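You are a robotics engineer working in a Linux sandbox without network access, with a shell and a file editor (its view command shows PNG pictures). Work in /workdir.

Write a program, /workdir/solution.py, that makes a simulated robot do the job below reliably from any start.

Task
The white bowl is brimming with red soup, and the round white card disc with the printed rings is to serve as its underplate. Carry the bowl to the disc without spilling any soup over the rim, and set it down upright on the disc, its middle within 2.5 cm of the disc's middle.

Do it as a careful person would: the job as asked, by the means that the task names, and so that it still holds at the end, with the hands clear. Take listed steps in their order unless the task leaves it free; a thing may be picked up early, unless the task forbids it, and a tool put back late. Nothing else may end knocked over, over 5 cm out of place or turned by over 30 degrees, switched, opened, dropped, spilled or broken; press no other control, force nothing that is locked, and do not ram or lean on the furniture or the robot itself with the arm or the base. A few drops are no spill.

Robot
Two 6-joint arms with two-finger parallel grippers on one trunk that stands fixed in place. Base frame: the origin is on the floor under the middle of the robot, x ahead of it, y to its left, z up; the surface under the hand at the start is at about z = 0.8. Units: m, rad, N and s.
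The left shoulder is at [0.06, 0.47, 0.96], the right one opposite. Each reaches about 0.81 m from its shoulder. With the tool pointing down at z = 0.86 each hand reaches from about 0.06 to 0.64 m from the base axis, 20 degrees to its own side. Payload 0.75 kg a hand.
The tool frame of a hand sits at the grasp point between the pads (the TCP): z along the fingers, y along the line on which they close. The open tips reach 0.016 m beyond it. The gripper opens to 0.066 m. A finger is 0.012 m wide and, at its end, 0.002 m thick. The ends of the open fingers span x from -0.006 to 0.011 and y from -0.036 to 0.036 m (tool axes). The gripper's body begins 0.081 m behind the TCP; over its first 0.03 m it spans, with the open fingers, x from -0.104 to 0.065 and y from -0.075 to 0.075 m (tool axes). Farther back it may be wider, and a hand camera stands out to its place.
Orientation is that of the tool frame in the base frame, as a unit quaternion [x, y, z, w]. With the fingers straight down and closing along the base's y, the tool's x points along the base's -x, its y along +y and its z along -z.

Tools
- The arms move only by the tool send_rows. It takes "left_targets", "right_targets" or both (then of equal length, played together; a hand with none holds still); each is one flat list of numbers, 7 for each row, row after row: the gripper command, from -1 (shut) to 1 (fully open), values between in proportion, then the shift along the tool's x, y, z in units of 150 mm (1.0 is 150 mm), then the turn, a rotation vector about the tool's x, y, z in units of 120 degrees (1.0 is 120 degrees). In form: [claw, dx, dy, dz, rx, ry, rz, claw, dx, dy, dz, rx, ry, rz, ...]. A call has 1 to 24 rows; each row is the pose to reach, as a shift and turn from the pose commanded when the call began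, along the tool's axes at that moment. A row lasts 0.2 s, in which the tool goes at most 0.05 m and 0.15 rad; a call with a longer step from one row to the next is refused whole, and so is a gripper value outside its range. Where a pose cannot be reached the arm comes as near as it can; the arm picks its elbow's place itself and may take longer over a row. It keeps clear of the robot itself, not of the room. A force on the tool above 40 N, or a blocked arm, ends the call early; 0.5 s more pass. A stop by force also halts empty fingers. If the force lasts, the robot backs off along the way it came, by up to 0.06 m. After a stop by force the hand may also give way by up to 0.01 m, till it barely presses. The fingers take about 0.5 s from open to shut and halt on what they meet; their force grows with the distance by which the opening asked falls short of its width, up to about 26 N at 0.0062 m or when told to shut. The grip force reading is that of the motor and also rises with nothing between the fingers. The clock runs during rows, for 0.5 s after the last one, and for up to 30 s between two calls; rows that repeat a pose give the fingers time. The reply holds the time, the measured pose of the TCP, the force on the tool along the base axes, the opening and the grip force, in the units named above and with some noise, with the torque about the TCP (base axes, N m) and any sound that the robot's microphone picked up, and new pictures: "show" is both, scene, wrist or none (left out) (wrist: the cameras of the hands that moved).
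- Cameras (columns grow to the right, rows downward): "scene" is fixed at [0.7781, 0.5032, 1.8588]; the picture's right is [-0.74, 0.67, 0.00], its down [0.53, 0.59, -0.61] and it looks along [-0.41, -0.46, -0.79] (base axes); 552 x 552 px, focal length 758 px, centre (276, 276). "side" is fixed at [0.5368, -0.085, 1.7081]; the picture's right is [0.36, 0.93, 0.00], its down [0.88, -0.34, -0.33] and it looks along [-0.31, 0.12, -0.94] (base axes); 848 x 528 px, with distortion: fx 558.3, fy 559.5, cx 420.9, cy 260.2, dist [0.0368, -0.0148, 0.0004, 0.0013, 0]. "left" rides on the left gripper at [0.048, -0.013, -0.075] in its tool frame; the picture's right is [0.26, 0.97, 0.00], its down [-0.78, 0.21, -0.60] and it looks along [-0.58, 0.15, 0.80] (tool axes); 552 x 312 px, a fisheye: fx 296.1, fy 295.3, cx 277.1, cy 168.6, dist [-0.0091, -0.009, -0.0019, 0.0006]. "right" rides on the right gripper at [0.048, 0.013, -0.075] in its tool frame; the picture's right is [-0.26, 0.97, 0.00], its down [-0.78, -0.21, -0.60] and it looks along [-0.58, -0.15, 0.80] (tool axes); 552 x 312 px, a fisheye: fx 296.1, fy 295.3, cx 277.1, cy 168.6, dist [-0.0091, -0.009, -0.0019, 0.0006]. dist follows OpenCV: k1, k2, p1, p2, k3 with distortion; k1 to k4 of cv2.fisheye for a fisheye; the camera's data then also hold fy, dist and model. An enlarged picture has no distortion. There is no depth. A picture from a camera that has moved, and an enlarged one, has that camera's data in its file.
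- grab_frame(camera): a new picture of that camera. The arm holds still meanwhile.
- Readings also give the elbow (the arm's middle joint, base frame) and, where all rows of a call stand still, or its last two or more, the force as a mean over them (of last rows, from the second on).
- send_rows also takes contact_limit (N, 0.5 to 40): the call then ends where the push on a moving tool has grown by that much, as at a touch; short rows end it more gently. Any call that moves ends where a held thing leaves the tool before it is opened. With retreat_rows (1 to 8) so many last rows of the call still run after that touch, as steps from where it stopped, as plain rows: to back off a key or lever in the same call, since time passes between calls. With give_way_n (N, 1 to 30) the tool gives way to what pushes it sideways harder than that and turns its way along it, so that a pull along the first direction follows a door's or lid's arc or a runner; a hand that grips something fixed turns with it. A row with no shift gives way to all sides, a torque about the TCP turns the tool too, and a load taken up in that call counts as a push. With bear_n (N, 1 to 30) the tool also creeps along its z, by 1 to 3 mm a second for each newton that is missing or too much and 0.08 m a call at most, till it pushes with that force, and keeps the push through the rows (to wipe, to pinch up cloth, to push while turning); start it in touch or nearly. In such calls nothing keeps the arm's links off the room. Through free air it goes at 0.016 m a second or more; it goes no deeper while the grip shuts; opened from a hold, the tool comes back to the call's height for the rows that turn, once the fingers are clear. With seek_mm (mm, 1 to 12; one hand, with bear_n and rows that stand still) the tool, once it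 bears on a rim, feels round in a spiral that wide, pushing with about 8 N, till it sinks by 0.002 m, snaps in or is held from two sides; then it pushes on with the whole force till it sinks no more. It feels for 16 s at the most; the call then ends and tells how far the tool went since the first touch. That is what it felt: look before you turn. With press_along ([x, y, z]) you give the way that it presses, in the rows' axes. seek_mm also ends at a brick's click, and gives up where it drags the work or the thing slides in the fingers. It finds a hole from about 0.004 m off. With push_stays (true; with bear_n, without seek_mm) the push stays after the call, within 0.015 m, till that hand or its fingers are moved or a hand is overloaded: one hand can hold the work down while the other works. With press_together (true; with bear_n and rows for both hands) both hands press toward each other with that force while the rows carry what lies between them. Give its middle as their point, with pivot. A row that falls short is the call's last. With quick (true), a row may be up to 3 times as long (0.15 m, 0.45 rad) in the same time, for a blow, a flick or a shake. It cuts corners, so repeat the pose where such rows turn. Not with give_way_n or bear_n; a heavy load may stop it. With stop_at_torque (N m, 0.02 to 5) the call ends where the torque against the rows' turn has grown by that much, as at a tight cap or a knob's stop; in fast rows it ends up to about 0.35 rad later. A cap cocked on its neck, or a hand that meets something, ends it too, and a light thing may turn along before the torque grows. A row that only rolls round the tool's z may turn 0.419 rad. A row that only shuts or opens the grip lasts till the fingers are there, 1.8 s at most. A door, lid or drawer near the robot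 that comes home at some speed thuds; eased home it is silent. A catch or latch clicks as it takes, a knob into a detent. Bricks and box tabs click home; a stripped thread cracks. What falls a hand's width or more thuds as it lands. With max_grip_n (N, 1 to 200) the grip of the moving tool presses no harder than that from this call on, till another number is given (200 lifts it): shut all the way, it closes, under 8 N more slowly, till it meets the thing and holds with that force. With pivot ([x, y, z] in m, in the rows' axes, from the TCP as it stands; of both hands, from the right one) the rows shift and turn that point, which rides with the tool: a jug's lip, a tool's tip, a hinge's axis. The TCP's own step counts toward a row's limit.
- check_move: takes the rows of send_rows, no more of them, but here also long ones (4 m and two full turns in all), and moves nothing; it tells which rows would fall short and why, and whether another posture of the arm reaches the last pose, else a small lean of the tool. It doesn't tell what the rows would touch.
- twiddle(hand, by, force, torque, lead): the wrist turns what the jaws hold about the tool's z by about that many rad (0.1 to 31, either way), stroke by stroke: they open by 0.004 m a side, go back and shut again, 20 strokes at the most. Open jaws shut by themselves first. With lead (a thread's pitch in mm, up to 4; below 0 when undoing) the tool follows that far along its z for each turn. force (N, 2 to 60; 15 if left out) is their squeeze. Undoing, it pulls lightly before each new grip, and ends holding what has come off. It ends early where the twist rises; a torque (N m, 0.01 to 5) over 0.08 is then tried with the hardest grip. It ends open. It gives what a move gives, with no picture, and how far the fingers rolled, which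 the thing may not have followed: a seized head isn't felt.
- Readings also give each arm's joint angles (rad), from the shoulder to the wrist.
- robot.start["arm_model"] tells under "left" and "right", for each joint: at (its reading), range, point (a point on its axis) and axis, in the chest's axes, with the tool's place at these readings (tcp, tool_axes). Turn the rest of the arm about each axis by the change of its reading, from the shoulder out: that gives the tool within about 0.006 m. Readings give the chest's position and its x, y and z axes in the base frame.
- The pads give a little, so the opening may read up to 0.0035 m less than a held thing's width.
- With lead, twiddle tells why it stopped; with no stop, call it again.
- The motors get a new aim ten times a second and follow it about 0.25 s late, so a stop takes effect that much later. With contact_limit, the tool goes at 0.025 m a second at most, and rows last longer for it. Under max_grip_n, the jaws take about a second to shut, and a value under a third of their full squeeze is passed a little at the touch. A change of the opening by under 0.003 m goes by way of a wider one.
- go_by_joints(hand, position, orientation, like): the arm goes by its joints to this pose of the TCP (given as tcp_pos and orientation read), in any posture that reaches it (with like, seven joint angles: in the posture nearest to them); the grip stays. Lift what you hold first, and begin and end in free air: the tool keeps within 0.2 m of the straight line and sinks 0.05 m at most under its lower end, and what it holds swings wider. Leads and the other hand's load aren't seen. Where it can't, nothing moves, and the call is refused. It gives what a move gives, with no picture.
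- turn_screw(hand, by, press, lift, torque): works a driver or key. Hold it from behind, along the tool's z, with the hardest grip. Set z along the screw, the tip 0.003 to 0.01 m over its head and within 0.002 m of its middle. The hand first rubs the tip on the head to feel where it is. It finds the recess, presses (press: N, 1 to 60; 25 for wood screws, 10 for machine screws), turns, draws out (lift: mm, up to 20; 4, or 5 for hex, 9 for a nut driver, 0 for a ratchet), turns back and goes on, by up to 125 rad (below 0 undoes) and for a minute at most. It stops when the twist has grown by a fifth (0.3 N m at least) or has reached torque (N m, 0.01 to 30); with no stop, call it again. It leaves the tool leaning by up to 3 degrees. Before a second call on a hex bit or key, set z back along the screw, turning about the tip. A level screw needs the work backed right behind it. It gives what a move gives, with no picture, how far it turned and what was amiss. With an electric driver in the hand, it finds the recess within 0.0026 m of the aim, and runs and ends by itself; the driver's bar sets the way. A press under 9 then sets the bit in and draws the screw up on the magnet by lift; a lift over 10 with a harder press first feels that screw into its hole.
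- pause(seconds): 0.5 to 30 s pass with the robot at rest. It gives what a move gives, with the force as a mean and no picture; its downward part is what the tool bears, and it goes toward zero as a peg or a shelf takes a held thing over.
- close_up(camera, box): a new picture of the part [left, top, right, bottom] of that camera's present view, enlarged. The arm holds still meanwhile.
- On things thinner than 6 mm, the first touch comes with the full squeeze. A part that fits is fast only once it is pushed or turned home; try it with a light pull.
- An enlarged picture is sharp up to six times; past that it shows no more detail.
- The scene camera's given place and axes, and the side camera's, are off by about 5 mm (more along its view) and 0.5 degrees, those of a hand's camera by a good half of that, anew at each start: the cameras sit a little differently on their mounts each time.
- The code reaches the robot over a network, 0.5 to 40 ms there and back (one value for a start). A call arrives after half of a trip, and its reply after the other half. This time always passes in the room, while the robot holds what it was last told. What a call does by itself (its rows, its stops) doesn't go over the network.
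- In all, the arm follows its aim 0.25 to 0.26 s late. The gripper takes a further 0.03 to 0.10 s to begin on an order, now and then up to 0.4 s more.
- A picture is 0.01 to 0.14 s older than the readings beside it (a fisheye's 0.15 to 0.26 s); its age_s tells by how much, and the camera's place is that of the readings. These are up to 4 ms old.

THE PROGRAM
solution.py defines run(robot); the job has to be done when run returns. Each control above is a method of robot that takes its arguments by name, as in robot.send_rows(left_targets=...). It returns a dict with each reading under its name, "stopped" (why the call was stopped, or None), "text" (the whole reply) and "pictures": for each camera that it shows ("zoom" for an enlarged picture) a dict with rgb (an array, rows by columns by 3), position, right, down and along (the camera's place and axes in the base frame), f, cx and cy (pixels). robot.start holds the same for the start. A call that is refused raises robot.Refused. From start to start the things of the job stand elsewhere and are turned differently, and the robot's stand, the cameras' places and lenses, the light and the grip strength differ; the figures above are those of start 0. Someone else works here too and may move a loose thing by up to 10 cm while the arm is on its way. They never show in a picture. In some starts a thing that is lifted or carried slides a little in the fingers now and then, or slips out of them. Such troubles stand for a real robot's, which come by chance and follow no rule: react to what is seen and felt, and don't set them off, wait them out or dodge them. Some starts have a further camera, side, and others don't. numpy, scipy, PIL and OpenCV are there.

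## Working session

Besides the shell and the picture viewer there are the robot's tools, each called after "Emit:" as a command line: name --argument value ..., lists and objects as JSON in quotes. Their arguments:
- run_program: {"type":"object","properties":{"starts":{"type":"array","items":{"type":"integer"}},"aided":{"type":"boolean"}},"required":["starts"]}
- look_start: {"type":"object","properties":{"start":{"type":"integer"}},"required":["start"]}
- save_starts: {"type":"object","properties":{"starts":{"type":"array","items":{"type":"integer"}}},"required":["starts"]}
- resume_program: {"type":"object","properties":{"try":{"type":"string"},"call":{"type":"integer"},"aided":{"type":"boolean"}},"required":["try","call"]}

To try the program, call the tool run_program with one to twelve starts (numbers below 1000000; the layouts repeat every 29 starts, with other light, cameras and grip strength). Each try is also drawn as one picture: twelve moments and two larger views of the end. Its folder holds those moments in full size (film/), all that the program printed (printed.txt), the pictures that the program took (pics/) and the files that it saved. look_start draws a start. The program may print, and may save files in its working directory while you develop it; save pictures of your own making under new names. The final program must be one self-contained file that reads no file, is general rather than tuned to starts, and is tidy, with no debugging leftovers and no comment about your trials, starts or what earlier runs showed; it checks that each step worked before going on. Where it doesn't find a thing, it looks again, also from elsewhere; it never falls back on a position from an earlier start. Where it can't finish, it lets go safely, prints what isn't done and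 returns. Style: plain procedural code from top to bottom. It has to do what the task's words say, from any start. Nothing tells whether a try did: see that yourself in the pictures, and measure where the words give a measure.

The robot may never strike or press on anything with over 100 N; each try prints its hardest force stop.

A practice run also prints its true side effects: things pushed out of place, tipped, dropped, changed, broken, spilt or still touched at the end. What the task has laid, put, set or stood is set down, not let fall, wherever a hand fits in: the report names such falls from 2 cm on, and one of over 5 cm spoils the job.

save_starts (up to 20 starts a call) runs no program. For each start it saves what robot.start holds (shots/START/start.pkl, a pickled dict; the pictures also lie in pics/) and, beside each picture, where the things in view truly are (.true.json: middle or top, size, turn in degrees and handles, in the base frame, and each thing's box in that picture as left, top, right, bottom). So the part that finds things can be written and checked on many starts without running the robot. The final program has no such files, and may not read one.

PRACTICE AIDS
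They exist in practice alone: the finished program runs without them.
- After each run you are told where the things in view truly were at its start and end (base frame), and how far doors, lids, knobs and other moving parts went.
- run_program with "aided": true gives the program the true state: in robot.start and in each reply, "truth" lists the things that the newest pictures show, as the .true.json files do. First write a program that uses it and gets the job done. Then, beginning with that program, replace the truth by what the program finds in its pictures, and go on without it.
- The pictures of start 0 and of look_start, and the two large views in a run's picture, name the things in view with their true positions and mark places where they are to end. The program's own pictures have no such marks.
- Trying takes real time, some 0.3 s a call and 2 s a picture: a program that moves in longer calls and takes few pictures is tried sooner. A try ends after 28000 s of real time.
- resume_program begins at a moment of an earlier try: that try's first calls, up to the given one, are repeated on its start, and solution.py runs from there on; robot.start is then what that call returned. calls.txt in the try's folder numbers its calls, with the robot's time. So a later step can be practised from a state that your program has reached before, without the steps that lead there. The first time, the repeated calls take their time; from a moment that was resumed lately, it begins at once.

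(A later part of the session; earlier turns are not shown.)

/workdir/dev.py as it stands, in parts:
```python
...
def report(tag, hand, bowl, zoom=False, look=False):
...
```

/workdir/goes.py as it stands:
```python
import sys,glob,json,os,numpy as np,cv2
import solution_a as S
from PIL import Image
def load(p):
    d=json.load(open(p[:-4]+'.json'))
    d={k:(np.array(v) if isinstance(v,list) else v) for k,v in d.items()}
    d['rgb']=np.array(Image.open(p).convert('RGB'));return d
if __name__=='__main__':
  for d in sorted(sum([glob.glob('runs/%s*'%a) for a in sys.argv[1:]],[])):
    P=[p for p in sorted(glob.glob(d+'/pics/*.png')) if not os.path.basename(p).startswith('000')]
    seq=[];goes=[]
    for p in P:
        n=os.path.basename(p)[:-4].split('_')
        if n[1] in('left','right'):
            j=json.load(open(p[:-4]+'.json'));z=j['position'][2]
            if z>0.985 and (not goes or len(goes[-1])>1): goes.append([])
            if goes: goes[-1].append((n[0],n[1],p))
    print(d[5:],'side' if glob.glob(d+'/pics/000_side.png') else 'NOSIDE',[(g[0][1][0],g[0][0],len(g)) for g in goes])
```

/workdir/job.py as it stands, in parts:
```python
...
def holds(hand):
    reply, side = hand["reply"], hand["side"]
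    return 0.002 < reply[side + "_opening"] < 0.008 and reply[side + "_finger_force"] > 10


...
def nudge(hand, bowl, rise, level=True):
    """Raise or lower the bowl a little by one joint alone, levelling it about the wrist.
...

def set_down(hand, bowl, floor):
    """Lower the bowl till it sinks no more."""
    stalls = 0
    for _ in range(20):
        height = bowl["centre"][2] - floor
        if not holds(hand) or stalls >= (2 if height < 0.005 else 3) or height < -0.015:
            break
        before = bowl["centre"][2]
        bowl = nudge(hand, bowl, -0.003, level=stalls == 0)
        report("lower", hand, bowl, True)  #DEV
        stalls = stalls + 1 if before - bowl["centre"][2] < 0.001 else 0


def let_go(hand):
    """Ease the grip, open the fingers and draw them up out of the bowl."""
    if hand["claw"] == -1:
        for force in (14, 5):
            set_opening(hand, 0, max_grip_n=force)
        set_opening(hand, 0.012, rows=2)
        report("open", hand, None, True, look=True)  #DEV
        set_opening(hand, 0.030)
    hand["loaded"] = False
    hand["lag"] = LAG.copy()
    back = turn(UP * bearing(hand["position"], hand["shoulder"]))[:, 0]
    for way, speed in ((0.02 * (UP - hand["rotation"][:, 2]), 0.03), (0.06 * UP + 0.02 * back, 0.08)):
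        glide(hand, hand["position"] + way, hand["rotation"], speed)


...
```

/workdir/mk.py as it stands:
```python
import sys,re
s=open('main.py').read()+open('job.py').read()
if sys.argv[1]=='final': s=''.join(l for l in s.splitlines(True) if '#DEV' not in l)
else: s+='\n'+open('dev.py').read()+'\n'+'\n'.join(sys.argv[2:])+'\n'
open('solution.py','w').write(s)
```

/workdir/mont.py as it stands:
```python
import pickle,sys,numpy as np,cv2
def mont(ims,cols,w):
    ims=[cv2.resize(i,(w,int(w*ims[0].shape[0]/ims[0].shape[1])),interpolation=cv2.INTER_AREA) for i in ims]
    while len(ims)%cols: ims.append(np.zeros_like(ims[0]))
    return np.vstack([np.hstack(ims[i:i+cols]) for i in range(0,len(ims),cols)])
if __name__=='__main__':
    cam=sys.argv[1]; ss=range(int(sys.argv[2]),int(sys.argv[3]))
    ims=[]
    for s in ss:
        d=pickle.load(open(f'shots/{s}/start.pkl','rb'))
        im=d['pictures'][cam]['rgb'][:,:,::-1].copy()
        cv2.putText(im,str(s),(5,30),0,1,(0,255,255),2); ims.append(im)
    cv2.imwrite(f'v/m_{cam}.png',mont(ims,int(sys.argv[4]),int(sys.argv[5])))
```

View /workdir/v/m.png

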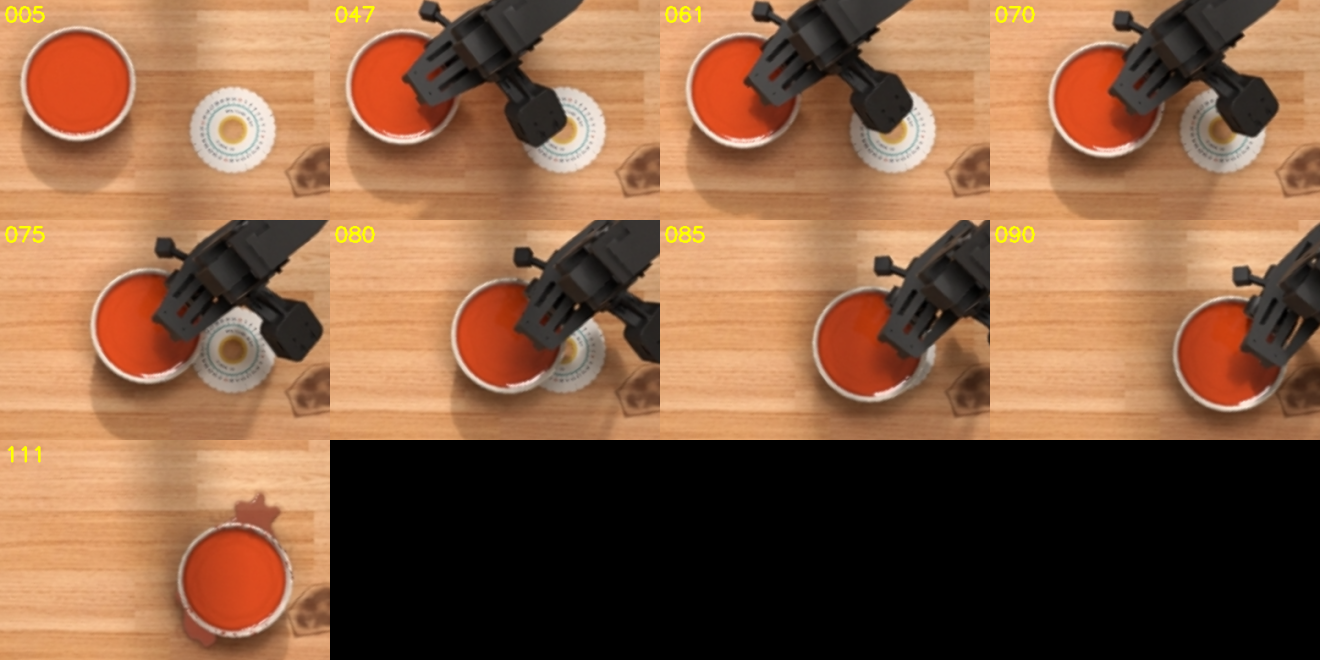

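```bash
cd /workdir && python3 mk.py dev && cat > dl.py <<'E'
import sys,glob,pickle,numpy as np
def items(p):
    f=open(p,'rb')
    while True:
        try: yield pickle.load(f)
        except EOFError: return
if __name__=='__main__':
  for d in sorted(sum([glob.glob('runs/%s*'%a) for a in sys.argv[1:]],[])):
    o=[];was=False
    for s in items(d+'/sweeps.pkl'):
        if not s['loaded']:
            if was: o.append('\n       ')
            was=False;continue
        was=True
        w=int(s['ways'][1]);mv=np.degrees(s['end'][1]-s['begin'][1]);want=np.degrees(s['goal'][1]-s['begin'][1]);lag=np.degrees(s['command'][1]-s['end'][1])
        o.append('%s%.1f%s'%('^=v'[w+1],lag,'' if abs(mv)>0.08 else 's'))
    print(d[5:],*o)
E
python3 dl.py 041 045
```

```text
041_start104 ^-1.5 ^-1.7s ^-1.7s ^-1.9s ^-1.9 v-0.2 ^-2.2s ^-2.5 v0.0 v0.0 v0.1 v0.3 v0.6s 
        ^-2.4s ^-2.6s ^-2.7 ^-2.8 v-0.0 v-0.1 v-0.3 =-1.3 v0.1 =-1.0 v-0.7 =-1.3 v-0.4 =-1.2 v0.2 v-0.5 v-0.3s v-0.1 
       
041_start133 ^-2.3s ^-2.4 ^-2.5 ^-2.7 =-2.3 v0.2 ^-2.7 v-0.2 v-0.1 v0.1 v0.4s 
        ^-2.7s ^-2.8s v-0.5 ^-3.2s v-0.2 v-0.3 =-1.2 v-0.2 =-1.1 v-0.6 =-1.6 v-1.2 =-2.2 v-1.1 v-1.2 v-1.1 v-1.1 v-0.9s v-0.6s 
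       
041_start162 ^-2.4s ^-2.4 ^-2.6s v-0.0 v0.0 v-0.2 v-0.2 v-0.1 v0.1 v0.3 
        ^-2.4s ^-2.5 v-0.2 ^-2.9s ^-3.1s v-0.2 v-0.2 =-1.3 v-0.7 =-1.5 v-0.4 =-1.4 v-0.5 =-1.6 v-0.8 v-0.9 v-0.7 v-0.3 
       
041_start17 ^-2.6s ^-2.7 v-0.0 ^-2.7 v-0.1 v-0.1 v-0.1 v-0.0 v0.4s 
        ^-2.4s ^-2.6s ^-2.8 ^-2.9s ^-3.0 ^-3.1 ^-3.3 v-0.6 v-0.9 v-0.9 =-2.0 v-0.9 =-2.0 v-0.7 =-1.6 v-0.6 =-1.6 v-0.4 =-1.6 v-0.5 v-0.3 v-0.1 
       
041_start75 ^-2.1 ^-2.4 ^-2.4 ^-2.6s ^-2.7 ^-1.8 v0.0 v0.2 v0.3 
        ^-1.9s ^-2.2s ^-2.3s ^-2.5s ^-2.8s ^-2.9 v-0.0 v-0.0 v-0.2 v0.1 v-0.0 v0.2 v0.4 v0.7s 
        ^-2.3 ^-2.6s ^-2.7 ^-2.8 ^-3.0s ^-3.1 v-0.2 v-0.0 v-0.1 =-1.2s v-0.6 =-1.6 v-0.3 =-1.1 v-1.0 =-2.1s =-1.8 v-0.8 =-2.0s v-0.8 v-0.3 v-0.3 
       
041_start79 ^-2.5s ^-2.6 ^-2.8s ^-2.9s ^-2.9 v0.2 v0.0 =-1.2s v0.1 =-1.3 v-0.2 =-1.6 v-0.3 =-1.7 v-0.3 =-1.8 v-0.9 v-0.6s v-0.3 v-0.0s v-0.1 
       
045_start115 =-0.8s =-0.7s =-0.8s ^-3.1 v-0.6 ^-3.0 ^-2.9 ^-3.0 ^-2.9 ^-3.2s ^-2.9 ^-2.8 ^-2.6 ^-2.4 v-0.1s v0.1 v0.4 v0.3 v0.4 v0.6 v1.0s 
       
045_start117 ^-1.8 ^-2.0s ^-2.1 v0.2 v0.1 v0.0 v-0.1 v-0.1 v-0.2 v-0.4 v-0.1 v-0.2 v0.1s v0.4s 
        ^-2.3s ^-2.6 ^-2.8 ^-2.8 ^-2.7 ^-2.7 ^-2.5 ^-2.4 ^-2.3 v-0.1 v-0.0 v0.3 v0.7s 
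       
045_start220 ^-2.2 ^-2.5s ^-2.8s ^-2.7 v-0.3 v-0.0 v-0.2 v-0.1 v-0.3 v0.1s v0.2 
        ^-2.5s ^-2.6 ^-2.7s ^-2.8s ^-3.1s v-0.4 v-0.4 v-0.5 =-1.6 v-0.7 =-1.7 v-1.0 =-1.9 v-0.5 =-1.2 v-0.5 =-1.8 =-1.7s v-0.7 v-0.3 v-0.3 
       
045_start249 ^-2.4s ^-2.5s ^-2.6s ^-2.8s ^-3.0 ^-3.3s ^-3.5 =-3.1 v-0.9 v-1.1 v-1.0 v-0.9 v-0.7 v-0.4s 
        ^-2.4 ^-2.6 ^-2.7s ^-2.6 v0.1 v-0.1 v-0.2 =-1.3 v-0.2 =-1.2 v-0.4 =-1.2 v0.3 =-0.7 v-0.3 =-1.3 v-1.0 v-0.8 v-0.5 v-1.0 v-0.9 v-0.4 
       
```

Emit:
run_program --starts '[144]' --aided true

```text
start 144: the program ran to its end; ended at 119 s after 113 calls; force stops 0; side effects: none; picture: runs/047_start144/film.png
truly, at the start (base frame, m): bead bowl middle [0.45, -0.068, 0.826], turned 19.0 degrees; braiding disc middle [0.502, 0.102, 0.801], turned 65.0 degrees; gift box lid middle [0.545, 0.305, 0.824], turned -86.0 degrees; gift box middle [0.545, 0.305, 0.815], turned -86.0 degrees; dip dish middle [0.655, 0.25, 0.815], turned -90.0 degrees; copper wire reel middle [0.64, 0.335, 0.81], turned -90.0 degrees; tweezers middle [0.712, 0.107, 0.803], turned -90.0 degrees; crimp bead packet middle [0.695, -0.096, 0.802], turned -90.0 degrees; tweezer leg middle [0.723, 0.109, 0.803], turned to -0.0 degrees (shut 0.0, open 8.0); crimp tube packet middle [0.703, -0.018, 0.804], turned -90.0 degrees; head pin bag middle [0.731, 0.055, 0.803], turned -90.0 degrees
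truly, at the end (base frame, m): bead bowl middle [0.509, 0.1, 0.827], turned 42.0 degrees; braiding disc middle [0.503, 0.101, 0.801], turned 65.0 degrees; spray bottle middle [0.305, 0.575, 0.935], turned 180.0 degrees; sponge middle [0.415, 0.575, 0.816]; gift box lid middle [0.545, 0.305, 0.824], turned -86.0 degrees; silver bangle middle [0.545, 0.48, 0.804], turned -90.0 degrees; measuring jug middle [0.335, 0.72, 0.872], turned 110.0 degrees; steel bench block middle [0.545, -0.52, 0.81], turned -85.0 degrees; gift box middle [0.545, 0.305, 0.815], turned -86.0 degrees; chasing hammer middle [0.273, -0.747, 0.812], turned 88.0 degrees; order card middle [0.385, -0.685, 0.8], turned -87.0 degrees; rubber stamp middle [0.54, -0.63, 0.839], turned -10.0 degrees; resin pendant middle [0.613, 0.423, 0.803], turned -30.0 degrees; silver ring middle [0.615, 0.48, 0.803], turned -90.0 degrees; copper blank middle [0.615, -0.525, 0.801], turned -90.0 degrees; copper wire reel middle [0.64, 0.335, 0.81], turned -90.0 degrees
truly, parts that move: tweezer leg turns from 0 (shut) to 8 (open) degrees: -0 at the start, -0 to -0 on the way, -0 at the end; dark bracelet last link turns from 0 (shut) to 100 (open) degrees: -0 at the start, -0 to -0 on the way, -0 at the end; head pin bag zip turns from 0 (shut) to 80 (open) degrees: -0 at the start, -0 to -0 on the way, -0 at the end; eye pin bag zip turns from 0 (shut) to 80 (open) degrees: -0 at the start, -0 to -0 on the way, -0 at the end; amber bracelet first link turns from 0 (shut) to 100 (open) degrees: -0 at the start, -0 to -0 on the way, -0 at the end
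The bowl stands on the disc, about 5 mm from its middle.
```

```bash
cd /workdir && python3 dl.py 047; grep "^lower\|^carry\|^lift\|^held\|^open" runs/047_start144/log.txt | cut -c1-175
```

```text
047_start144 =-1.3 =-1.3 =-1.4s =-1.3s ^-3.1 v-0.8 ^-2.8 ^-2.6 ^-2.5 ^-2.4 ^-2.2 ^-2.2 v-0.2s v0.1s v0.5s v0.6 v0.6 v0.7 v0.7 v0.9s v1.2s 
       
held l t37 z841.0 el54 lag [-0.1 0.3 -0.3] F6 op4.8/23 | n 35 45 tilt [0.3 0.2] c [ 1.5 -57.6 4.9] [ 0.9 -15.9] at [461 -66 852] | [453 -73 826] 0 20.0
lift l t40 z841.6 el54 lag [-1.3 0.5 -0.4] F5 op4.8/23 | n 36 46 tilt [ 0.4 -0. ] c [ 1.2 -57.2 4.2] [ 1.1 -15.1] at [459 -63 852] | [451 -70 826] 0 20.0
lift l t43 z843.4 el54 lag [-1.3 0.1 -0.4] F12 op4.8/23 | n 35 44 tilt [ 0.3 -0.8] c [ 0.9 -57.7 5. ] [ 1. -15.3] at [459 -62 852] | [450 -69 826] 1 20.0
lift l t46 z844.9 el53 lag [-1.4 -0.1 -0.8] F7 op4.9/23 | n 34 44 tilt [ 0.3 -1.4] c [ 0.7 -57.3 6. ] [ 0.9 -16.1] at [459 -63 853] | [450 -70 827] 2 20.0
lift l t49 z850.0 el53 lag [-1.3 0.3 -1.1] F6 op4.9/23 | n 34 43 tilt [-0.4 -0.4] c [ 0.6 -57.4 5.6] [ 0.8 -16.5] at [461 -68 860] | [452 -76 834] 1 20.0
carry l t55 z840.7 el59 lag [-0.8 0.6 -0.6] F26 op4.8/23 | n 37 45 tilt [0.4 0.2] c [ 1.3 -57.6 5.2] [ 1.9 -16.2] at [463 -53 851] | [454 -62 826] 0 28.0
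lift l t58 z846.3 el59 lag [-2.7 -0. -0.3] F23 op4.9/23 | n 35 44 tilt [-0.1 0.2] c [ 0.9 -57.5 5.8] [ 1.7 -16.6] at [464 -54 856] | [455 -63 831] 0 29.0
carry l t62 z850.1 el67 lag [-2.6 0.3 -0.6] F30 op4.9/23 | n 33 40 tilt [-0.3 -0.1] c [ 0.8 -57.5 5.9] [ 1.7 -16.7] at [471 -21 860] | [462 -30 835] 1 32.0
carry l t66 z852.5 el74 lag [-2.4 0.4 -0.8] F29 op4.9/23 | n 34 42 tilt [-0.5 -0. ] c [ 0.5 -57.4 6.2] [ 1.5 -16.7] at [481 12 862] | [473 2 837] 1 34.0
carry l t70 z850.7 el80 lag [-2.3 0.2 -0.7] F26 op4.9/23 | n 34 38 tilt [-0.2 0.1] c [ 0.7 -57.9 5.9] [ 1.5 -16.5] at [490 45 860] | [482 35 836] 0 36.0
carry l t75 z851.1 el85 lag [-2.2 0.2 -0.6] F25 op4.9/23 | n 34 41 tilt [-0. 0.] c [ 0.2 -57.4 6. ] [ 1.7 -16.7] at [501 79 861] | [492 69 837] 0 39.0
carry l t79 z851.0 el89 lag [-2.1 0.2 -0.5] F18 op4.9/23 | n 33 33 tilt [-0.4 0. ] c [ 2.7 -55.7 5.3] [ 2.6 -16.1] at [508 110 861] | [503 100 837] 1 42.0
lower l t82 z849.5 el90 lag [-0.2 -0.1 -0.7] F3 op4.9/23 | n 33 34 tilt [-0.5 -0.1] c [ 3. -56.7 6. ] [ 2.7 -16.4] at [508 111 859] | [502 102 836] 1 43.0
lower l t85 z849.4 el89 lag [ 0.1 -0. -0.9] F6 op4.9/23 | n 32 37 tilt [-0.5 0.1] c [ 3.3 -56. 5.1] [ 2.8 -16.3] at [509 111 860] | [503 102 836] 1 43.0
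lower l t88 z849.4 el89 lag [ 0.5 -0.1 -0.8] F6 op4.9/23 | n 32 34 tilt [-0.6 0.4] c [ 4. -55.7 5.2] [ 3.3 -16. ] at [509 110 860] | [505 101 836] 1 42.0
lower l t91 z846.9 el89 lag [ 0.5 -0.1 -0.9] F8 op4.9/23 | n 33 37 tilt [-0.6 0.4] c [ 4.2 -55.7 5.3] [ 3.3 -16.1] at [510 110 858] | [505 101 833] 1 42.0
lower l t94 z844.5 el89 lag [ 0.5 -0.1 -0.5] F8 op4.9/23 | n 33 37 tilt [-0.1 0.5] c [ 4.9 -55.4 5.6] [ 3.9 -15.7] at [511 110 855] | [507 102 831] 1 42.0
lower l t97 z842.3 el90 lag [ 0.7 -0.3 -0.3] F2 op4.9/23 | n 33 37 tilt [-0. 0.4] c [ 4.1 -55.7 6. ] [ 3.5 -15.7] at [511 111 852] | [507 102 829] 1 42.0
lower l t100 z840.2 el90 lag [ 0.7 -0.2 -0.3] F9 op4.9/23 | n 33 37 tilt [-0.2 0.9] c [ 5.1 -55.6 5.5] [ 3.9 -15.6] at [512 109 851] | [508 101 828] 1 42.0
lower l t103 z840.1 el89 lag [ 0.9 -0.1 0.2] F7 op4.8/23 | n 33 38 tilt [-0. 1.1] c [ 5. -55.5 4.9] [ 3.7 -15.5] at [512 110 852] | [508 101 828] 1 42.0
lower l t106 z840.1 el89 lag [ 1.2 0.1 -0.6] F11 op4.8/23 | n 33 37 tilt [0. 1.1] c [ 5.1 -55.4 5. ] [ 3.9 -15.4] at [512 109 851] | [508 101 828] 1 42.0
open l t109 z839.0 el89 lag [ 1.1 -0. -0.1] F5 op12.5/0 | [509 100 827] 0 42.0
```

```bash
cd /workdir && cat > rel.py <<'E'
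import glob,re,numpy as np,os,json
from dl import items
A=[]
for d in sorted(glob.glob('runs/0[2-4]*')):
    if not os.path.exists(d+'/log.pkl') or int(d[5:8])<27: continue
    L=list(items(d+'/log.pkl'));floor=None;low=[]
    for tag,r,b,h,t in L:
        if tag=='down' and b: floor=b['centre'][2];low=[]
        if tag=='lower': low.append(((b['centre'][2]-floor)*1e3,None if not t else t['centre'][2]*1e3,np.degrees(h['command'][1]-h['angles'][1]),np.degrees(h['angles'][2])))
        if tag=='open' and low:
            A.append((d[5:],low[-1][0],None if not t or low[-1][1] is None else low[-1][1]-t['centre'][2]*1e3,low[-1][2],low[-1][3],len(low)));low=[]
H=np.array([a[1] for a in A]);print('logged releases',len(A),'est height pct',np.percentile(H,[0,10,50,90,97,100]).round(1))
print('lag pct',np.percentile([a[3] for a in A],[0,10,50,90,100]).round(1))
for a in sorted(A,key=lambda a:-a[1])[:8]: print('  ',a[0],'h%.1f'%a[1],'drop',a[2] and round(a[2],1),'lag%.1f el%.0f n%d'%a[3:])
B=[a for a in A if a[2] is not None];print('true drops',len(B),np.bincount(np.clip(np.round([a[2] for a in B]),0,9).astype(int)))
for a in sorted(B,key=lambda a:-a[2])[:6]: print('  ',a[0],'h%.1f'%a[1],'drop',round(a[2],1),'lag%.1f el%.0f n%d'%a[3:])
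E
python3 rel.py; cat > rel2.py <<'E'
import sys,glob,os,numpy as np,final_d as S
from goes import load
from multiprocessing import Pool
def one(d):
    G=[]
    for p in sorted(glob.glob(d+'/pics/*.png')):
        n=os.path.basename(p)[:-4].split('_')
        if n[0]=='000' or n[1] not in('left','right'): continue
        import json;z=json.load(open(p[:-4]+'.json'))['position'][2]
        if z>0.985 or not G: G.append([])
        else: G[-1].append(z)
    o=[]
    for g in G:
        if len(g)>8:
            k=next((i for i in range(2,len(g)) if g[i]<g[1]-0.002),2)
            o.append((d[5:],((np.array(g[-5:])-min(g[1:6]))*1e3).round().astype(int)))
    return o
A=sum(map(one,sorted(glob.glob('runs/03[1256]_*')+glob.glob('runs/04[2346]_*'))),[])
print(len(A),np.percentile([a[1][-1] for a in A],[0,10,50,90,97,100]))
for a in sorted(A,key=lambda a:-a[1][-1])[:10]: print(*a)
E
python3 rel2.py
```

```text
logged releases 72 est height pct [-3.5 -1.2  0.2  2.4  2.9  5. ]
lag pct [-1.3 -0.3  0.3  0.8  1.4]
   027_start26 h5.0 drop 0.0 lag0.8 el115 n3
   037_start104 h3.3 drop 0.0 lag0.3 el35 n3
   028_start42 h3.0 drop 0.0 lag0.7 el82 n4
   045_start249 h2.7 drop None lag-0.4 el35 n6
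   038_start17 h2.6 drop 1.0 lag0.1 el35 n3
   034_start17 h2.6 drop 0.0 lag0.2 el35 n3
   041_start162 h2.5 drop 0.0 lag-0.4 el35 n3
   027_start11 h2.4 drop 0.0 lag-0.2 el96 n3
true drops 65 [59  6]
   028_start47 h-1.3 drop 1.0 lag0.8 el82 n6
   030_start50 h1.1 drop 1.0 lag-0.3 el43 n5
   034_start74 h1.7 drop 1.0 lag-0.0 el51 n5
   038_start17 h2.6 drop 1.0 lag0.1 el35 n3
   038_start74 h0.6 drop 1.0 lag-0.0 el53 n3
   047_start144 h-0.3 drop 1.0 lag1.2 el89 n9
146 [-5.   -1.    1.    9.   12.65 20.  ]
043_start127 [21 20 20 20 20]
031_start65 [ 6 18 18 18 18]
032_start74 [10 12 14 14 14]
032_start82 [17 17 14 14 13]
044_start155 [15 14 13 13 13]
031_start67 [11 11 12 12 12]
032_start75 [10 12 12 12 12]
044_start278 [ 6 11 11 11 12]
044_start307 [ 9 12 12 12 12]
031_start67 [ 6  8 13 11 11]
```

```bash
cd /workdir && cp job.py job_d.py && cp main.py main_d.py && python3 - <<'E'
j=open('job.py').read()
old=j[j.index('def set_down('):j.index('def let_go(')]
new='''def set_down(hand, bowl, floor):
    """Lower the bowl till it sinks no more. Friction can hold the arm up too, and each nudge
    leans harder on it, so for every millimetre that the bowl seems to lack, one has to fail."""
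    stalls = 0
    for _ in range(30):
        height = bowl["centre"][2] - floor
        if not holds(hand) or stalls >= max(2, round(height / 0.001)) or height < -0.015:
            break
        before = bowl["centre"][2]
        bowl = nudge(hand, bowl, -0.003, level=stalls == 0)
        report("lower", hand, bowl, True)  #DEV
        stalls = stalls + 1 if before - bowl["centre"][2] < 0.001 else 0


'''
open('job.py','w').write(j.replace(old,new))
E
OMP_NUM_THREADS=1 python3 seat3.py 043_start127 044_start155 044_start278 044_start307 & OMP_NUM_THREADS=1 python3 seat3.py 031_start65 031_start67 032_start74 032_start75 > v/s2.txt; wait; cat v/s2.txt
```

```text
043_start127 
   r009: 2 2 5 7 7 8 5 8 8 9 7 6 4 2 2 2 
   l109: 0 1 4 7 7 5!4@147 8 8 -2!19@162 -1 2 0 1 1
044_start155 
   r009: 1 -1 -0 3 5 10 9 -1!9@055 -2 -3 -3 
   r081: -0 0 1 1 5 6 8 3!7@126 -2 -1 -2 
   r150: -0 -1 -0 0 1 3 7 6 8 7 6 6 6 -1 -2 -3
044_start278 
   r009: 0 0 1 2 3 6 6 8 8 4 -1 -0 -0 
   l092: 1 1 1 2 3 4 6 -0!13@136 0 1 0 
   l159: 0 1 2 4 3 5 8 4 5 6 6 8 4 8 3 3 2
044_start307 
   r009: -0 0 0 1 3 3 8 -0!11@054 -0 -1 -1 
   r079: -2 -1 -1 0 3 5 2 9 7 7 4 3 3 -1 -2 -2 
   l165: 1 1 2 1 2 4 5 6 10 8 8 7 7 7 6 2 2 1
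031_start65 
   l010: 1 1 2 5 6 ? 1!19@052 1 1 
   l076: -0 0 1 1 2 4 5 8 12 9 12 11 12 11 8 4 3 3
031_start67 
   l009: -0 -1 -1 -0 -0 3 7 8 9 -1!11@063 -1 -1 
   l086: -0 -1 -0 0 2 4 5 -2!12@130 -1 -1 
   l151: -1 -0 0 1 3 5 7 8 12 10 6 3 1 1 1
032_start74 
   l009: -1 -2 -2 -2 -0 1 4 3 6 -0!9@059 -1 -1 
   l082: -1 ? -2!8@107 -2 -1 -0 2 1 5 7 12 9 8 4 3 -1 -2 -2
032_start75 
   r009: 0 1 1 1 2 5 7 9 9 -0!12@064 -0 -0 -1 
   l089: 1 1 4 6 5 7 9 6 8 6 9 5 2 2 2
```

```bash
cd /workdir && python3 mk.py dev '_set_down = set_down' 'def set_down(hand, bowl, floor):' '    hand["lag"][:, SHOULDER] -= np.radians(1.5)' '    _set_down(hand, bowl, floor - 0.005)'
```

```text
(no output)
```

Emit:
run_program --starts '[144,108,118]' --aided true

```text
start 144: the program ran to its end; ended at 285 s after 288 calls; force stops 0; side effects: spilled 255 ml or g; spilled 255 ml, and the words allow no drop; braiding disc was pushed out of place; something was spilt; picture: runs/048_start144/film.png
truly, at the start (base frame, m): bead bowl middle [0.45, -0.068, 0.826], turned 19.0 degrees; braiding disc middle [0.502, 0.102, 0.801], turned 65.0 degrees; gift box lid middle [0.545, 0.305, 0.824], turned -86.0 degrees; gift box middle [0.545, 0.305, 0.815], turned -86.0 degrees; dip dish middle [0.655, 0.25, 0.815], turned -90.0 degrees; copper wire reel middle [0.64, 0.335, 0.81], turned -90.0 degrees; tweezers middle [0.712, 0.107, 0.803], turned -90.0 degrees; crimp bead packet middle [0.695, -0.096, 0.802], turned -90.0 degrees; tweezer leg middle [0.723, 0.109, 0.803], turned to -0.0 degrees (shut 0.0, open 8.0); crimp tube packet middle [0.703, -0.018, 0.804], turned -90.0 degrees; head pin bag middle [0.731, 0.055, 0.803], turned -90.0 degrees
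truly, at the end (base frame, m): bead bowl middle [0.526, 0.152, 0.826], turned 66.0 degrees; braiding disc middle [0.532, 0.221, 0.801], turned 87.0 degrees; spray bottle middle [0.305, 0.575, 0.935], turned 180.0 degrees; sponge middle [0.415, 0.575, 0.816]; gift box lid middle [0.545, 0.307, 0.824], turned -87.0 degrees; silver bangle middle [0.545, 0.48, 0.804], turned -90.0 degrees; measuring jug middle [0.335, 0.72, 0.872], turned 110.0 degrees; steel bench block middle [0.545, -0.52, 0.81], turned -85.0 degrees; gift box middle [0.545, 0.306, 0.815], turned -87.0 degrees; chasing hammer middle [0.273, -0.747, 0.812], turned 88.0 degrees; rubber stamp middle [0.54, -0.63, 0.839], turned -10.0 degrees; order card middle [0.385, -0.685, 0.8], turned -87.0 degrees; resin pendant middle [0.613, 0.423, 0.803], turned -30.0 degrees; silver ring middle [0.615, 0.48, 0.803], turned -90.0 degrees; copper blank middle [0.615, -0.525, 0.801], turned -90.0 degrees; copper wire reel middle [0.64, 0.335, 0.81], turned -90.0 degrees
truly, parts that move: tweezer leg turns from 0 (shut) to 8 (open) degrees: -0 at the start, -0 to -0 on the way, -0 at the end; dark bracelet last link turns from 0 (shut) to 100 (open) degrees: -0 at the start, -0 to -0 on the way, -0 at the end; head pin bag zip turns from 0 (shut) to 80 (open) degrees: -0 at the start, -0 to -0 on the way, -0 at the end; eye pin bag zip turns from 0 (shut) to 80 (open) degrees: -0 at the start, -0 to -0 on the way, -0 at the end; amber bracelet first link turns from 0 (shut) to 100 (open) degrees: -0 at the start, -0 to -0 on the way, -0 at the end; amber bracelet second link turns from 0 (shut) to 100 (open) degrees: -0 at the start, -0 to -0 on the way, -0 at the end; spray bottle trigger turns from 0 (shut)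 to 20 (open) degrees: -0 at the start, -0 to -0 on the way, -0 at the end
Not done: the bowl is nowhere to be seen.

start 108: the program ran to its end; ended at 147 s after 138 calls; force stops 0; side effects: none; picture: runs/048_start108/film.png
truly, at the start (base frame, m): bead bowl middle [0.454, -0.054, 0.826], turned 1.0 degrees; braiding disc middle [0.648, 0.108, 0.801], turned -94.0 degrees
truly, at the end (base frame, m): bead bowl middle [0.661, 0.103, 0.827], turned 21.0 degrees; braiding disc middle [0.654, 0.103, 0.801], turned -95.0 degrees; spray bottle trigger middle [0.392, 0.625, 1.025], turned to -0.0 degrees (shut 0.0, open 20.0); spray bottle middle [0.355, 0.625, 0.935], turned 180.0 degrees; chasing hammer middle [0.323, -0.697, 0.812], turned 88.0 degrees; sponge middle [0.465, 0.625, 0.816]; order card middle [0.435, -0.635, 0.8], turned -87.0 degrees; gift box lid middle [0.595, 0.355, 0.824], turned -86.0 degrees; steel bench block middle [0.595, -0.47, 0.81], turned -85.0 degrees; gift box middle [0.595, 0.355, 0.815], turned -86.0 degrees; rubber stamp middle [0.59, -0.58, 0.839], turned -10.0 degrees; silver bangle middle [0.595, 0.53, 0.804], turned -90.0 degrees; measuring jug middle [0.385, 0.77, 0.872], turned 110.0 degrees
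truly, parts that move: spray bottle trigger turns from 0 (shut) to 20 (open) degrees: -0 at the start, -0 to -0 on the way, -0 at the end; dark bracelet last link turns from 0 (shut) to 100 (open) degrees: -0 at the start, -0 to -0 on the way, -0 at the end; eye pin bag zip turns from 0 (shut) to 80 (open) degrees: -0 at the start, -0 to -0 on the way, -0 at the end; tweezer leg turns from 0 (shut) to 8 (open) degrees: -0 at the start, -0 to -0 on the way, -0 at the end; head pin bag zip turns from 0 (shut) to 80 (open) degrees: -0 at the start, -0 to -0 on the way, -0 at the end; amber bracelet first link turns from 0 (shut) to 100 (open) degrees: -0 at the start, -0 to -0 on the way, -0 at the end; amber bracelet second link turns from 0 (shut) to 100 (open) degrees: -0 at the start, -0 to -0 on the way, -0 at the end; earring hook turns from 0 (shut) to 80 (open) degrees: 0 at the start, 0 to 0 on the way, 0 at the end
The bowl stands on the disc, about 13 mm from its middle.

start 118: the program ran to its end; ended at 118 s after 110 calls; force stops 0; side effects: none; picture: runs/048_start118/film.png
truly, at the start (base frame, m): bead bowl middle [0.386, 0.08, 0.826], turned 91.0 degrees; braiding disc middle [0.507, 0.208, 0.801], turned 88.0 degrees; gift box lid middle [0.545, 0.405, 0.824], turned -86.0 degrees; gift box middle [0.545, 0.405, 0.815], turned -86.0 degrees; spray bottle trigger middle [0.342, 0.675, 1.025], turned to -0.0 degrees (shut 0.0, open 20.0); dip dish middle [0.655, 0.35, 0.815], turned -90.0 degrees; copper wire reel middle [0.64, 0.435, 0.81], turned -90.0 degrees; spray bottle middle [0.305, 0.675, 0.935], turned 180.0 degrees; crimp bead packet middle [0.695, 0.004, 0.802], turned -90.0 degrees; resin pendant middle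 [0.613, 0.523, 0.803], turned -30.0 degrees; eye pin bag middle [0.718, -0.058, 0.801], turned -90.0 degrees; crimp tube packet middle [0.703, 0.082, 0.804], turned -90.0 degrees; drop earring middle [0.72, 0.029, 0.806], turned -90.0 degrees; sponge middle [0.415, 0.675, 0.816]; toggle bar middle [0.731, -0.001, 0.802], turned -90.0 degrees; eye pin bag zip middle [0.738, -0.06, 0.801], turned to -0.0 degrees (shut 0.0, open 80.0)
truly, at the end (base frame, m): bead bowl middle [0.513, 0.204, 0.827], turned 118.0 degrees; braiding disc middle [0.513, 0.204, 0.801], turned 89.0 degrees; chasing hammer middle [0.273, -0.647, 0.812], turned 88.0 degrees; gift box lid middle [0.545, 0.405, 0.824], turned -86.0 degrees; order card middle [0.385, -0.585, 0.8], turned -87.0 degrees; gift box middle [0.545, 0.405, 0.815], turned -86.0 degrees; rubber stamp middle [0.54, -0.53, 0.839], turned -10.0 degrees; steel bench block middle [0.545, -0.42, 0.81], turned -85.0 degrees; silver bangle middle [0.545, 0.58, 0.804], turned -90.0 degrees; copper blank middle [0.615, -0.425, 0.801], turned -90.0 degrees; copper wire reel middle [0.64, 0.435, 0.81], turned -90.0 degrees; silver ring middle [0.615, 0.58, 0.803], turned -90.0 degrees; dip dish middle [0.655, 0.35, 0.815], turned -90.0 degrees
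truly, parts that move: spray bottle trigger turns from 0 (shut) to 20 (open) degrees: -0 at the start, -0 to -0 on the way, -0 at the end; eye pin bag zip turns from 0 (shut) to 80 (open) degrees: -0 at the start, -0 to -0 on the way, -0 at the end; tweezer leg turns from 0 (shut) to 8 (open) degrees: -0 at the start, -0 to -0 on the way, -0 at the end; head pin bag zip turns from 0 (shut) to 80 (open) degrees: -0 at the start, -0 to -0 on the way, -0 at the end
The bowl stands on the disc, about 6 mm from its middle.
```

```bash
cd /workdir && for d in runs/048_*; do echo $d; grep "^lower\|^open" $d/log.txt | sed -E 's/^(lower|open) . t[0-9]+ z([0-9.]+) el[0-9]+ lag \[ ?([-0-9.]+)[^F]*F([0-9]+).*\| \[[0-9]+ -?[0-9]+ ([0-9]+)\] ([0-9]+).*/\1 lag\3 z\5 t\6;/' | tr '\n' ' ' | sed 's/lower //g'; echo; done
```

```text
runs/048_start108
lag-2.1 z829 t1; lag-1.8 z831 t1; lag-1.4 z833 t1; lag-1.2 z834 t1; lag-1. z833 t1; lag-1.1 z832 t1; lag-2.1 z827 t0; lag-0.8 z828 t1; lag-0.4 z828 t1; lag-0.5 z828 t1; lag-0.1 z828 t2; lag-0.1 z828 t2; lag-0. z828 t2; open lag-0.4 z827 t0; 
runs/048_start118
lag-0.9 z835 t1; lag-0.5 z836 t1; lag-0.1 z836 t1; lag0.2 z835 t1; lag0.2 z831 t1; lag0.2 z829 t1; lag0.3 z827 t0; lag0.6 z827 t1; lag0.9 z827 t0; lag1.2 z827 t0; lag1.6 z827 t1; lag1.9 z827 t1; open lag0.5 z827 t0; 
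runs/048_start144
lag-0.3 z841 t43; lag0.1 z841 t43; lag0.5 z841 t43; lag0.8 z841 t43; lag1.1 z841 t43; lag1.2 z841 t44; lag1.2 z841 t45; lag1.4 z842 t45; lag1.4 z843 t46; lag1.3 z844 t49; lag1.3 z845 t51; lag1.4 z845 t52; lag1.5 z846 t54; lag1.7 z846 t55; lag1.9 z846 t56; open lag1. z841 t46; 
```

```bash
cd /workdir && grep -v "^look" runs/048_start144/log.txt | sed -n 8,34p | cut -c1-168; grep -v "^look" runs/048_start144/log.txt | wc -l; python3 dl.py 048_start144
```

```text
standing 0.38 [ 0.447 -0.064 0.852] [(57, 54), (57, 55)]
down l t24 z848.1 el41 lag [-1.1 0.8 -0.8] F21 op31.9/0 | n 57 55 tilt [0.3 0.1] c [ 2.8 -52.1 4.6] [-0. -9.9] at [457 -61 852] | [450 -68 826] 0 19.0
touch l t27 z849.0 el41 lag [-1. 0.8 -0.5] F30 op6.3/17 | [453 -73 826] 0 18.0
STOPPED stopped in row 14 (left hand): the held thing left the tool; the commanded pose is now the measured one []
laid l t32 z845.0 el53 lag [-2. 0.6 0.2] F33 op5.4/2 | [455 -73 826] 0 20.0
held l t39 z846.0 el54 lag [-1.6 0.1 0.1] F19 op4.9/23 | n 33 43 tilt [0.5 0.5] c [ 0.3 -57.5 9.4] [ 0.7 -15.6] at [463 -64 852] | [454 -71 826] 1 21.0
lift l t42 z847.1 el53 lag [-0.8 -0.5 0.3] F6 op4.9/24 | n 33 43 tilt [ 0.3 -0.1] c [ 0. -57.4 9.9] [ 0.5 -15.6] at [463 -63 852] | [454 -70 826] 1 21.0
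lift l t44 z851.3 el52 lag [-0.7 -0.4 -0.2] F22 op4.9/23 | n 33 41 tilt [ 0.1 -0.8] c [ 0.1 -57.5 10.8] [ 0.5 -16.1] at [463 -63 855] | [454 -70 830] 2 21.0
lift l t47 z855.3 el52 lag [-0.7 -0.1 -0.7] F17 op4.9/23 | n 33 43 tilt [-0.1 -0.2] c [ 0.2 -57.3 10.8] [ 0.3 -16.1] at [465 -65 860] | [456 -73 834] 1 21.0
plan [0.51 0.109 0.803] None
carry l t54 z844.6 el56 lag [-0.9 0.8 -0.2] F26 op4.9/23 | n 34 45 tilt [0.5 0.9] c [ 0.7 -57.2 8.9] [ 1. -15.2] at [467 -54 850] | [458 -62 826] 0 28.0
lift l t57 z854.7 el56 lag [-2.7 -0.5 0.1] F15 op4.9/23 | n 33 42 tilt [ 0.2 -0. ] c [ -0. -57.5 10.7] [ 0.7 -15.9] at [466 -54 859] | [458 -63 834] 1 29.0
refits [None, (2, 44), None, (2, 45), None, (2, 25)]
carry l t66 z862.8 el62 lag [0.4 0.4 0.3] F20 op5.2/23 | n 33 42 tilt [-0.1 0.8] c [ 0.1 -57.7 10.7] [ 0.7 -15.9] at [471 -34 868] | [468 -47 827] 3 35.0
refits [None, None, None, None, None, (0, 17)]
carry l t73 z863.7 el70 lag [-1.3 0.6 -0.4] F21 op5.2/23 | n 33 42 tilt [-0.3 0.7] c [ 0.2 -57.9 10.9] [ 0.7 -15.9] at [482 1 869] | [478 -10 826] 0 37.0
refits [None, None, None, None, None, None]
carry l t79 z863.0 el77 lag [-0.7 0.8 -0.3] F19 op5.2/24 | n 33 42 tilt [-0.5 1.2] c [ 0.7 -58.3 11. ] [ 0.6 -15.8] at [492 34 868] | [488 22 826] 1 40.0
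refits [None, (1, 23), None, (0, 40), None, (0, 41)]
carry l t85 z860.8 el83 lag [0. 0.4 0.5] F10 op5.2/23 | n 33 42 tilt [-0.3 1.2] c [ 1.2 -59.2 11.1] [ 0.5 -15.7] at [502 71 866] | [500 59 828] 4 43.0
plan [0.516 0.146 0.803] None
refits [None, (3, 12), (4, 13), (5, 8), (3, 12), None]
carry l t92 z849.0 el89 lag [-0.6 0.2 0.1] F16 op6.6/23 | n 33 42 tilt [-0.1 -1. ] c [ 2.6 -59.3 11.5] [ 0.4 -15.8] at [505 110 852] | [499 90 839] 32 36.0
refits [None, None, None, None, None, None]
lift l t97 z853.2 el89 lag [-0.7 -0.1 -0.2] F6 op5.9/23 | n 33 42 tilt [-0. -0.2] c [ 3.3 -57.4 13. ] [ 0.4 -16. ] at [509 109 855] | [504 88 838] 29 36.0
refits [None, None, None, None, None, None]
lift l t102 z856.0 el88 lag [-0.9 -0.1 0.2] F7 op5.5/23 | n 33 42 tilt [-0. -0.2] c [ 2.8 -56.7 14.5] [ 0.4 -16.2] at [509 109 857] | [504 87 838] 27 36.0
70
048_start144 =-0.8s =-0.7s =-0.7s ^-4.5 v-0.9 ^-2.8 ^-2.1 v0.3 ^-1.4 ^-0.7 ^-0.1 ^-0.7 ^-0.7 ^-1.0s ^-0.9 ^-1.1 v-0.3 v0.1s v0.5s v0.9s v1.2s v1.3 v1.2s v1.5s v1.5 v1.3 v1.4 v1.5 v1.5 v1.7 v2.0 
       
```

```bash
cd /workdir && for d in runs/02[7-9]* runs/0[34]*; do [ -f $d/log.txt ] && grep -h "^refits" $d/log.txt | sed "s|^|${d:5} |"; done | grep -v 048_start144 | cut -c1-120; ls runs/048_start144/pics | grep left.png | sed -n 9,18p | tr '\n' ' '; python3 - <<'E'
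import glob,cv2,os,numpy as np
from mont import mont
ps=[p for p in sorted(glob.glob('runs/048_start144/pics/*_left.png'))]
ims=[]
for p in [ps[i] for i in (12,13,15,16)]:
    im=cv2.imread(p).copy();cv2.putText(im,os.path.basename(p)[:3],(480,25),0,0.8,(0,255,255),2);ims.append(im)
cv2.imwrite('v/m.png',mont(ims,2,552))
E
```

```text
027_start37 refits [(23, 46), (24, 46), (24, 46)]
027_start37 refits [(3, 18), (23, 27), (29, 29)]
028_start43 refits [(30, 20), (30, 16), (31, 22), (31, 22), (30, 22), (28, 15)]
028_start43 refits [(29, 19), (29, 15), (29, 20), (25, 17), (29, 18), (30, 19)]
028_start43 refits [(29, 19), (29, 21), (29, 19), (29, 21), (29, 19), (29, 21)]
028_start43 refits [(29, 20), (29, 21), (29, 18), (29, 21), (29, 20), (29, 21)]
028_start45 refits [(12, 43), (13, 43), (16, 42), (15, 42), (14, 40), (15, 42)]
028_start46 refits [(34, 22), (34, 22), (34, 23), (34, 23), (33, 22), (33, 24)]
028_start46 refits [(31, 20), (20, 16), (31, 21), (24, 17), (31, 21), (21, 18)]
034_start17 refits [(33, 23), (33, 27), (33, 23)]
034_start68 refits [(26, 23), (26, 23), (27, 23), (27, 23), (27, 23), (27, 22)]
034_start68 refits [(24, 21), (24, 22), (24, 22), (24, 20), (24, 22), (24, 23)]
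034_start74 refits [None, None, None, (7, 18), None, (8, 19)]
034_start74 refits [(37, 22), (37, 27), (37, 22)]
038_start46 refits [(31, 18), (29, 13), (31, 18), (30, 8), (31, 19), (29, 11)]
038_start46 refits [None, (26, 44), (33, 29)]
038_start68 refits [(28, 22), (30, 21), (26, 21), (26, 22), (28, 22), (28, 22)]
038_start68 refits [(29, 23), (29, 24), (28, 28)]
038_start74 refits [(16, 43), (18, 43), (18, 43), (17, 43), (18, 43), (14, 43)]
038_start75 refits [(17, 35), (22, 33), (18, 34), (18, 35), (17, 35), (20, 33)]
038_start75 refits [(15, 33), (15, 32), (15, 34), (15, 34), (15, 34), (14, 33)]
038_start75 refits [(13, 34), (14, 35), (13, 35), (13, 35), (13, 36), (13, 34)]
038_start75 refits [(13, 32), (13, 31), (13, 31), (13, 31), (12, 32), (11, 32)]
038_start75 refits [(11, 32), (11, 32), (11, 31), (11, 32), (11, 31), (11, 30)]
038_start75 refits [(12, 28), (13, 29), (12, 30), (12, 31), (12, 27), (12, 31)]
038_start75 refits [(12, 29), (12, 30), (12, 29), (10, 30), (11, 30), (12, 30)]
038_start75 refits [(12, 33), (12, 33), (12, 33), (13, 30), (13, 34), (13, 34)]
038_start75 refits [(13, 31), (12, 33), (13, 31), (12, 30), (13, 30), (13, 30)]
038_start75 refits [(13, 32), (13, 33), (13, 33), (13, 35), (13, 33), (13, 32)]
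038_start75 refits [(12, 37), (12, 36), (12, 36), (12, 37), (12, 34), (11, 35)]
038_start75 refits [(10, 36), (10, 34), (10, 37), (10, 34), (10, 37), (10, 35)]
038_start75 refits [(11, 34), (11, 34), (10, 36), (11, 33), (10, 36), (11, 36)]
038_start75 refits [(11, 37), (11, 38), (10, 37), (11, 38), (11, 35), (11, 39)]
038_start75 refits [(10, 36), (10, 38), (10, 36), (11, 36), (10, 35), (10, 35)]
038_start75 refits [(11, 36), (11, 36), (10, 36), (11, 37), (10, 36), (11, 36)]
038_start75 refits [(11, 37), (10, 34), (11, 37), (10, 35), (12, 37), (12, 36)]
038_start75 refits [(11, 35), (12, 35), (11, 35), (11, 34), (10, 34), (10, 34)]
038_start75 refits [(11, 37), (12, 36), (11, 35), (11, 36), (11, 35), (12, 37)]
041_start162 refits [(34, 23), (34, 25), (34, 23)]
041_start75 refits [(21, 35), (24, 32), (34, 36)]
041_start75 refits [(37, 22), (37, 22), (37, 22), (37, 21), (38, 19), (38, 20)]
048_start108 refits [(23, 30), (28, 34), (23, 32)]
038_left.png 041_left.png 045_left.png 052_left.png 055_left.png 062_left.png 064_left.png 066_left.png 071_left.png 074_left.png 
```

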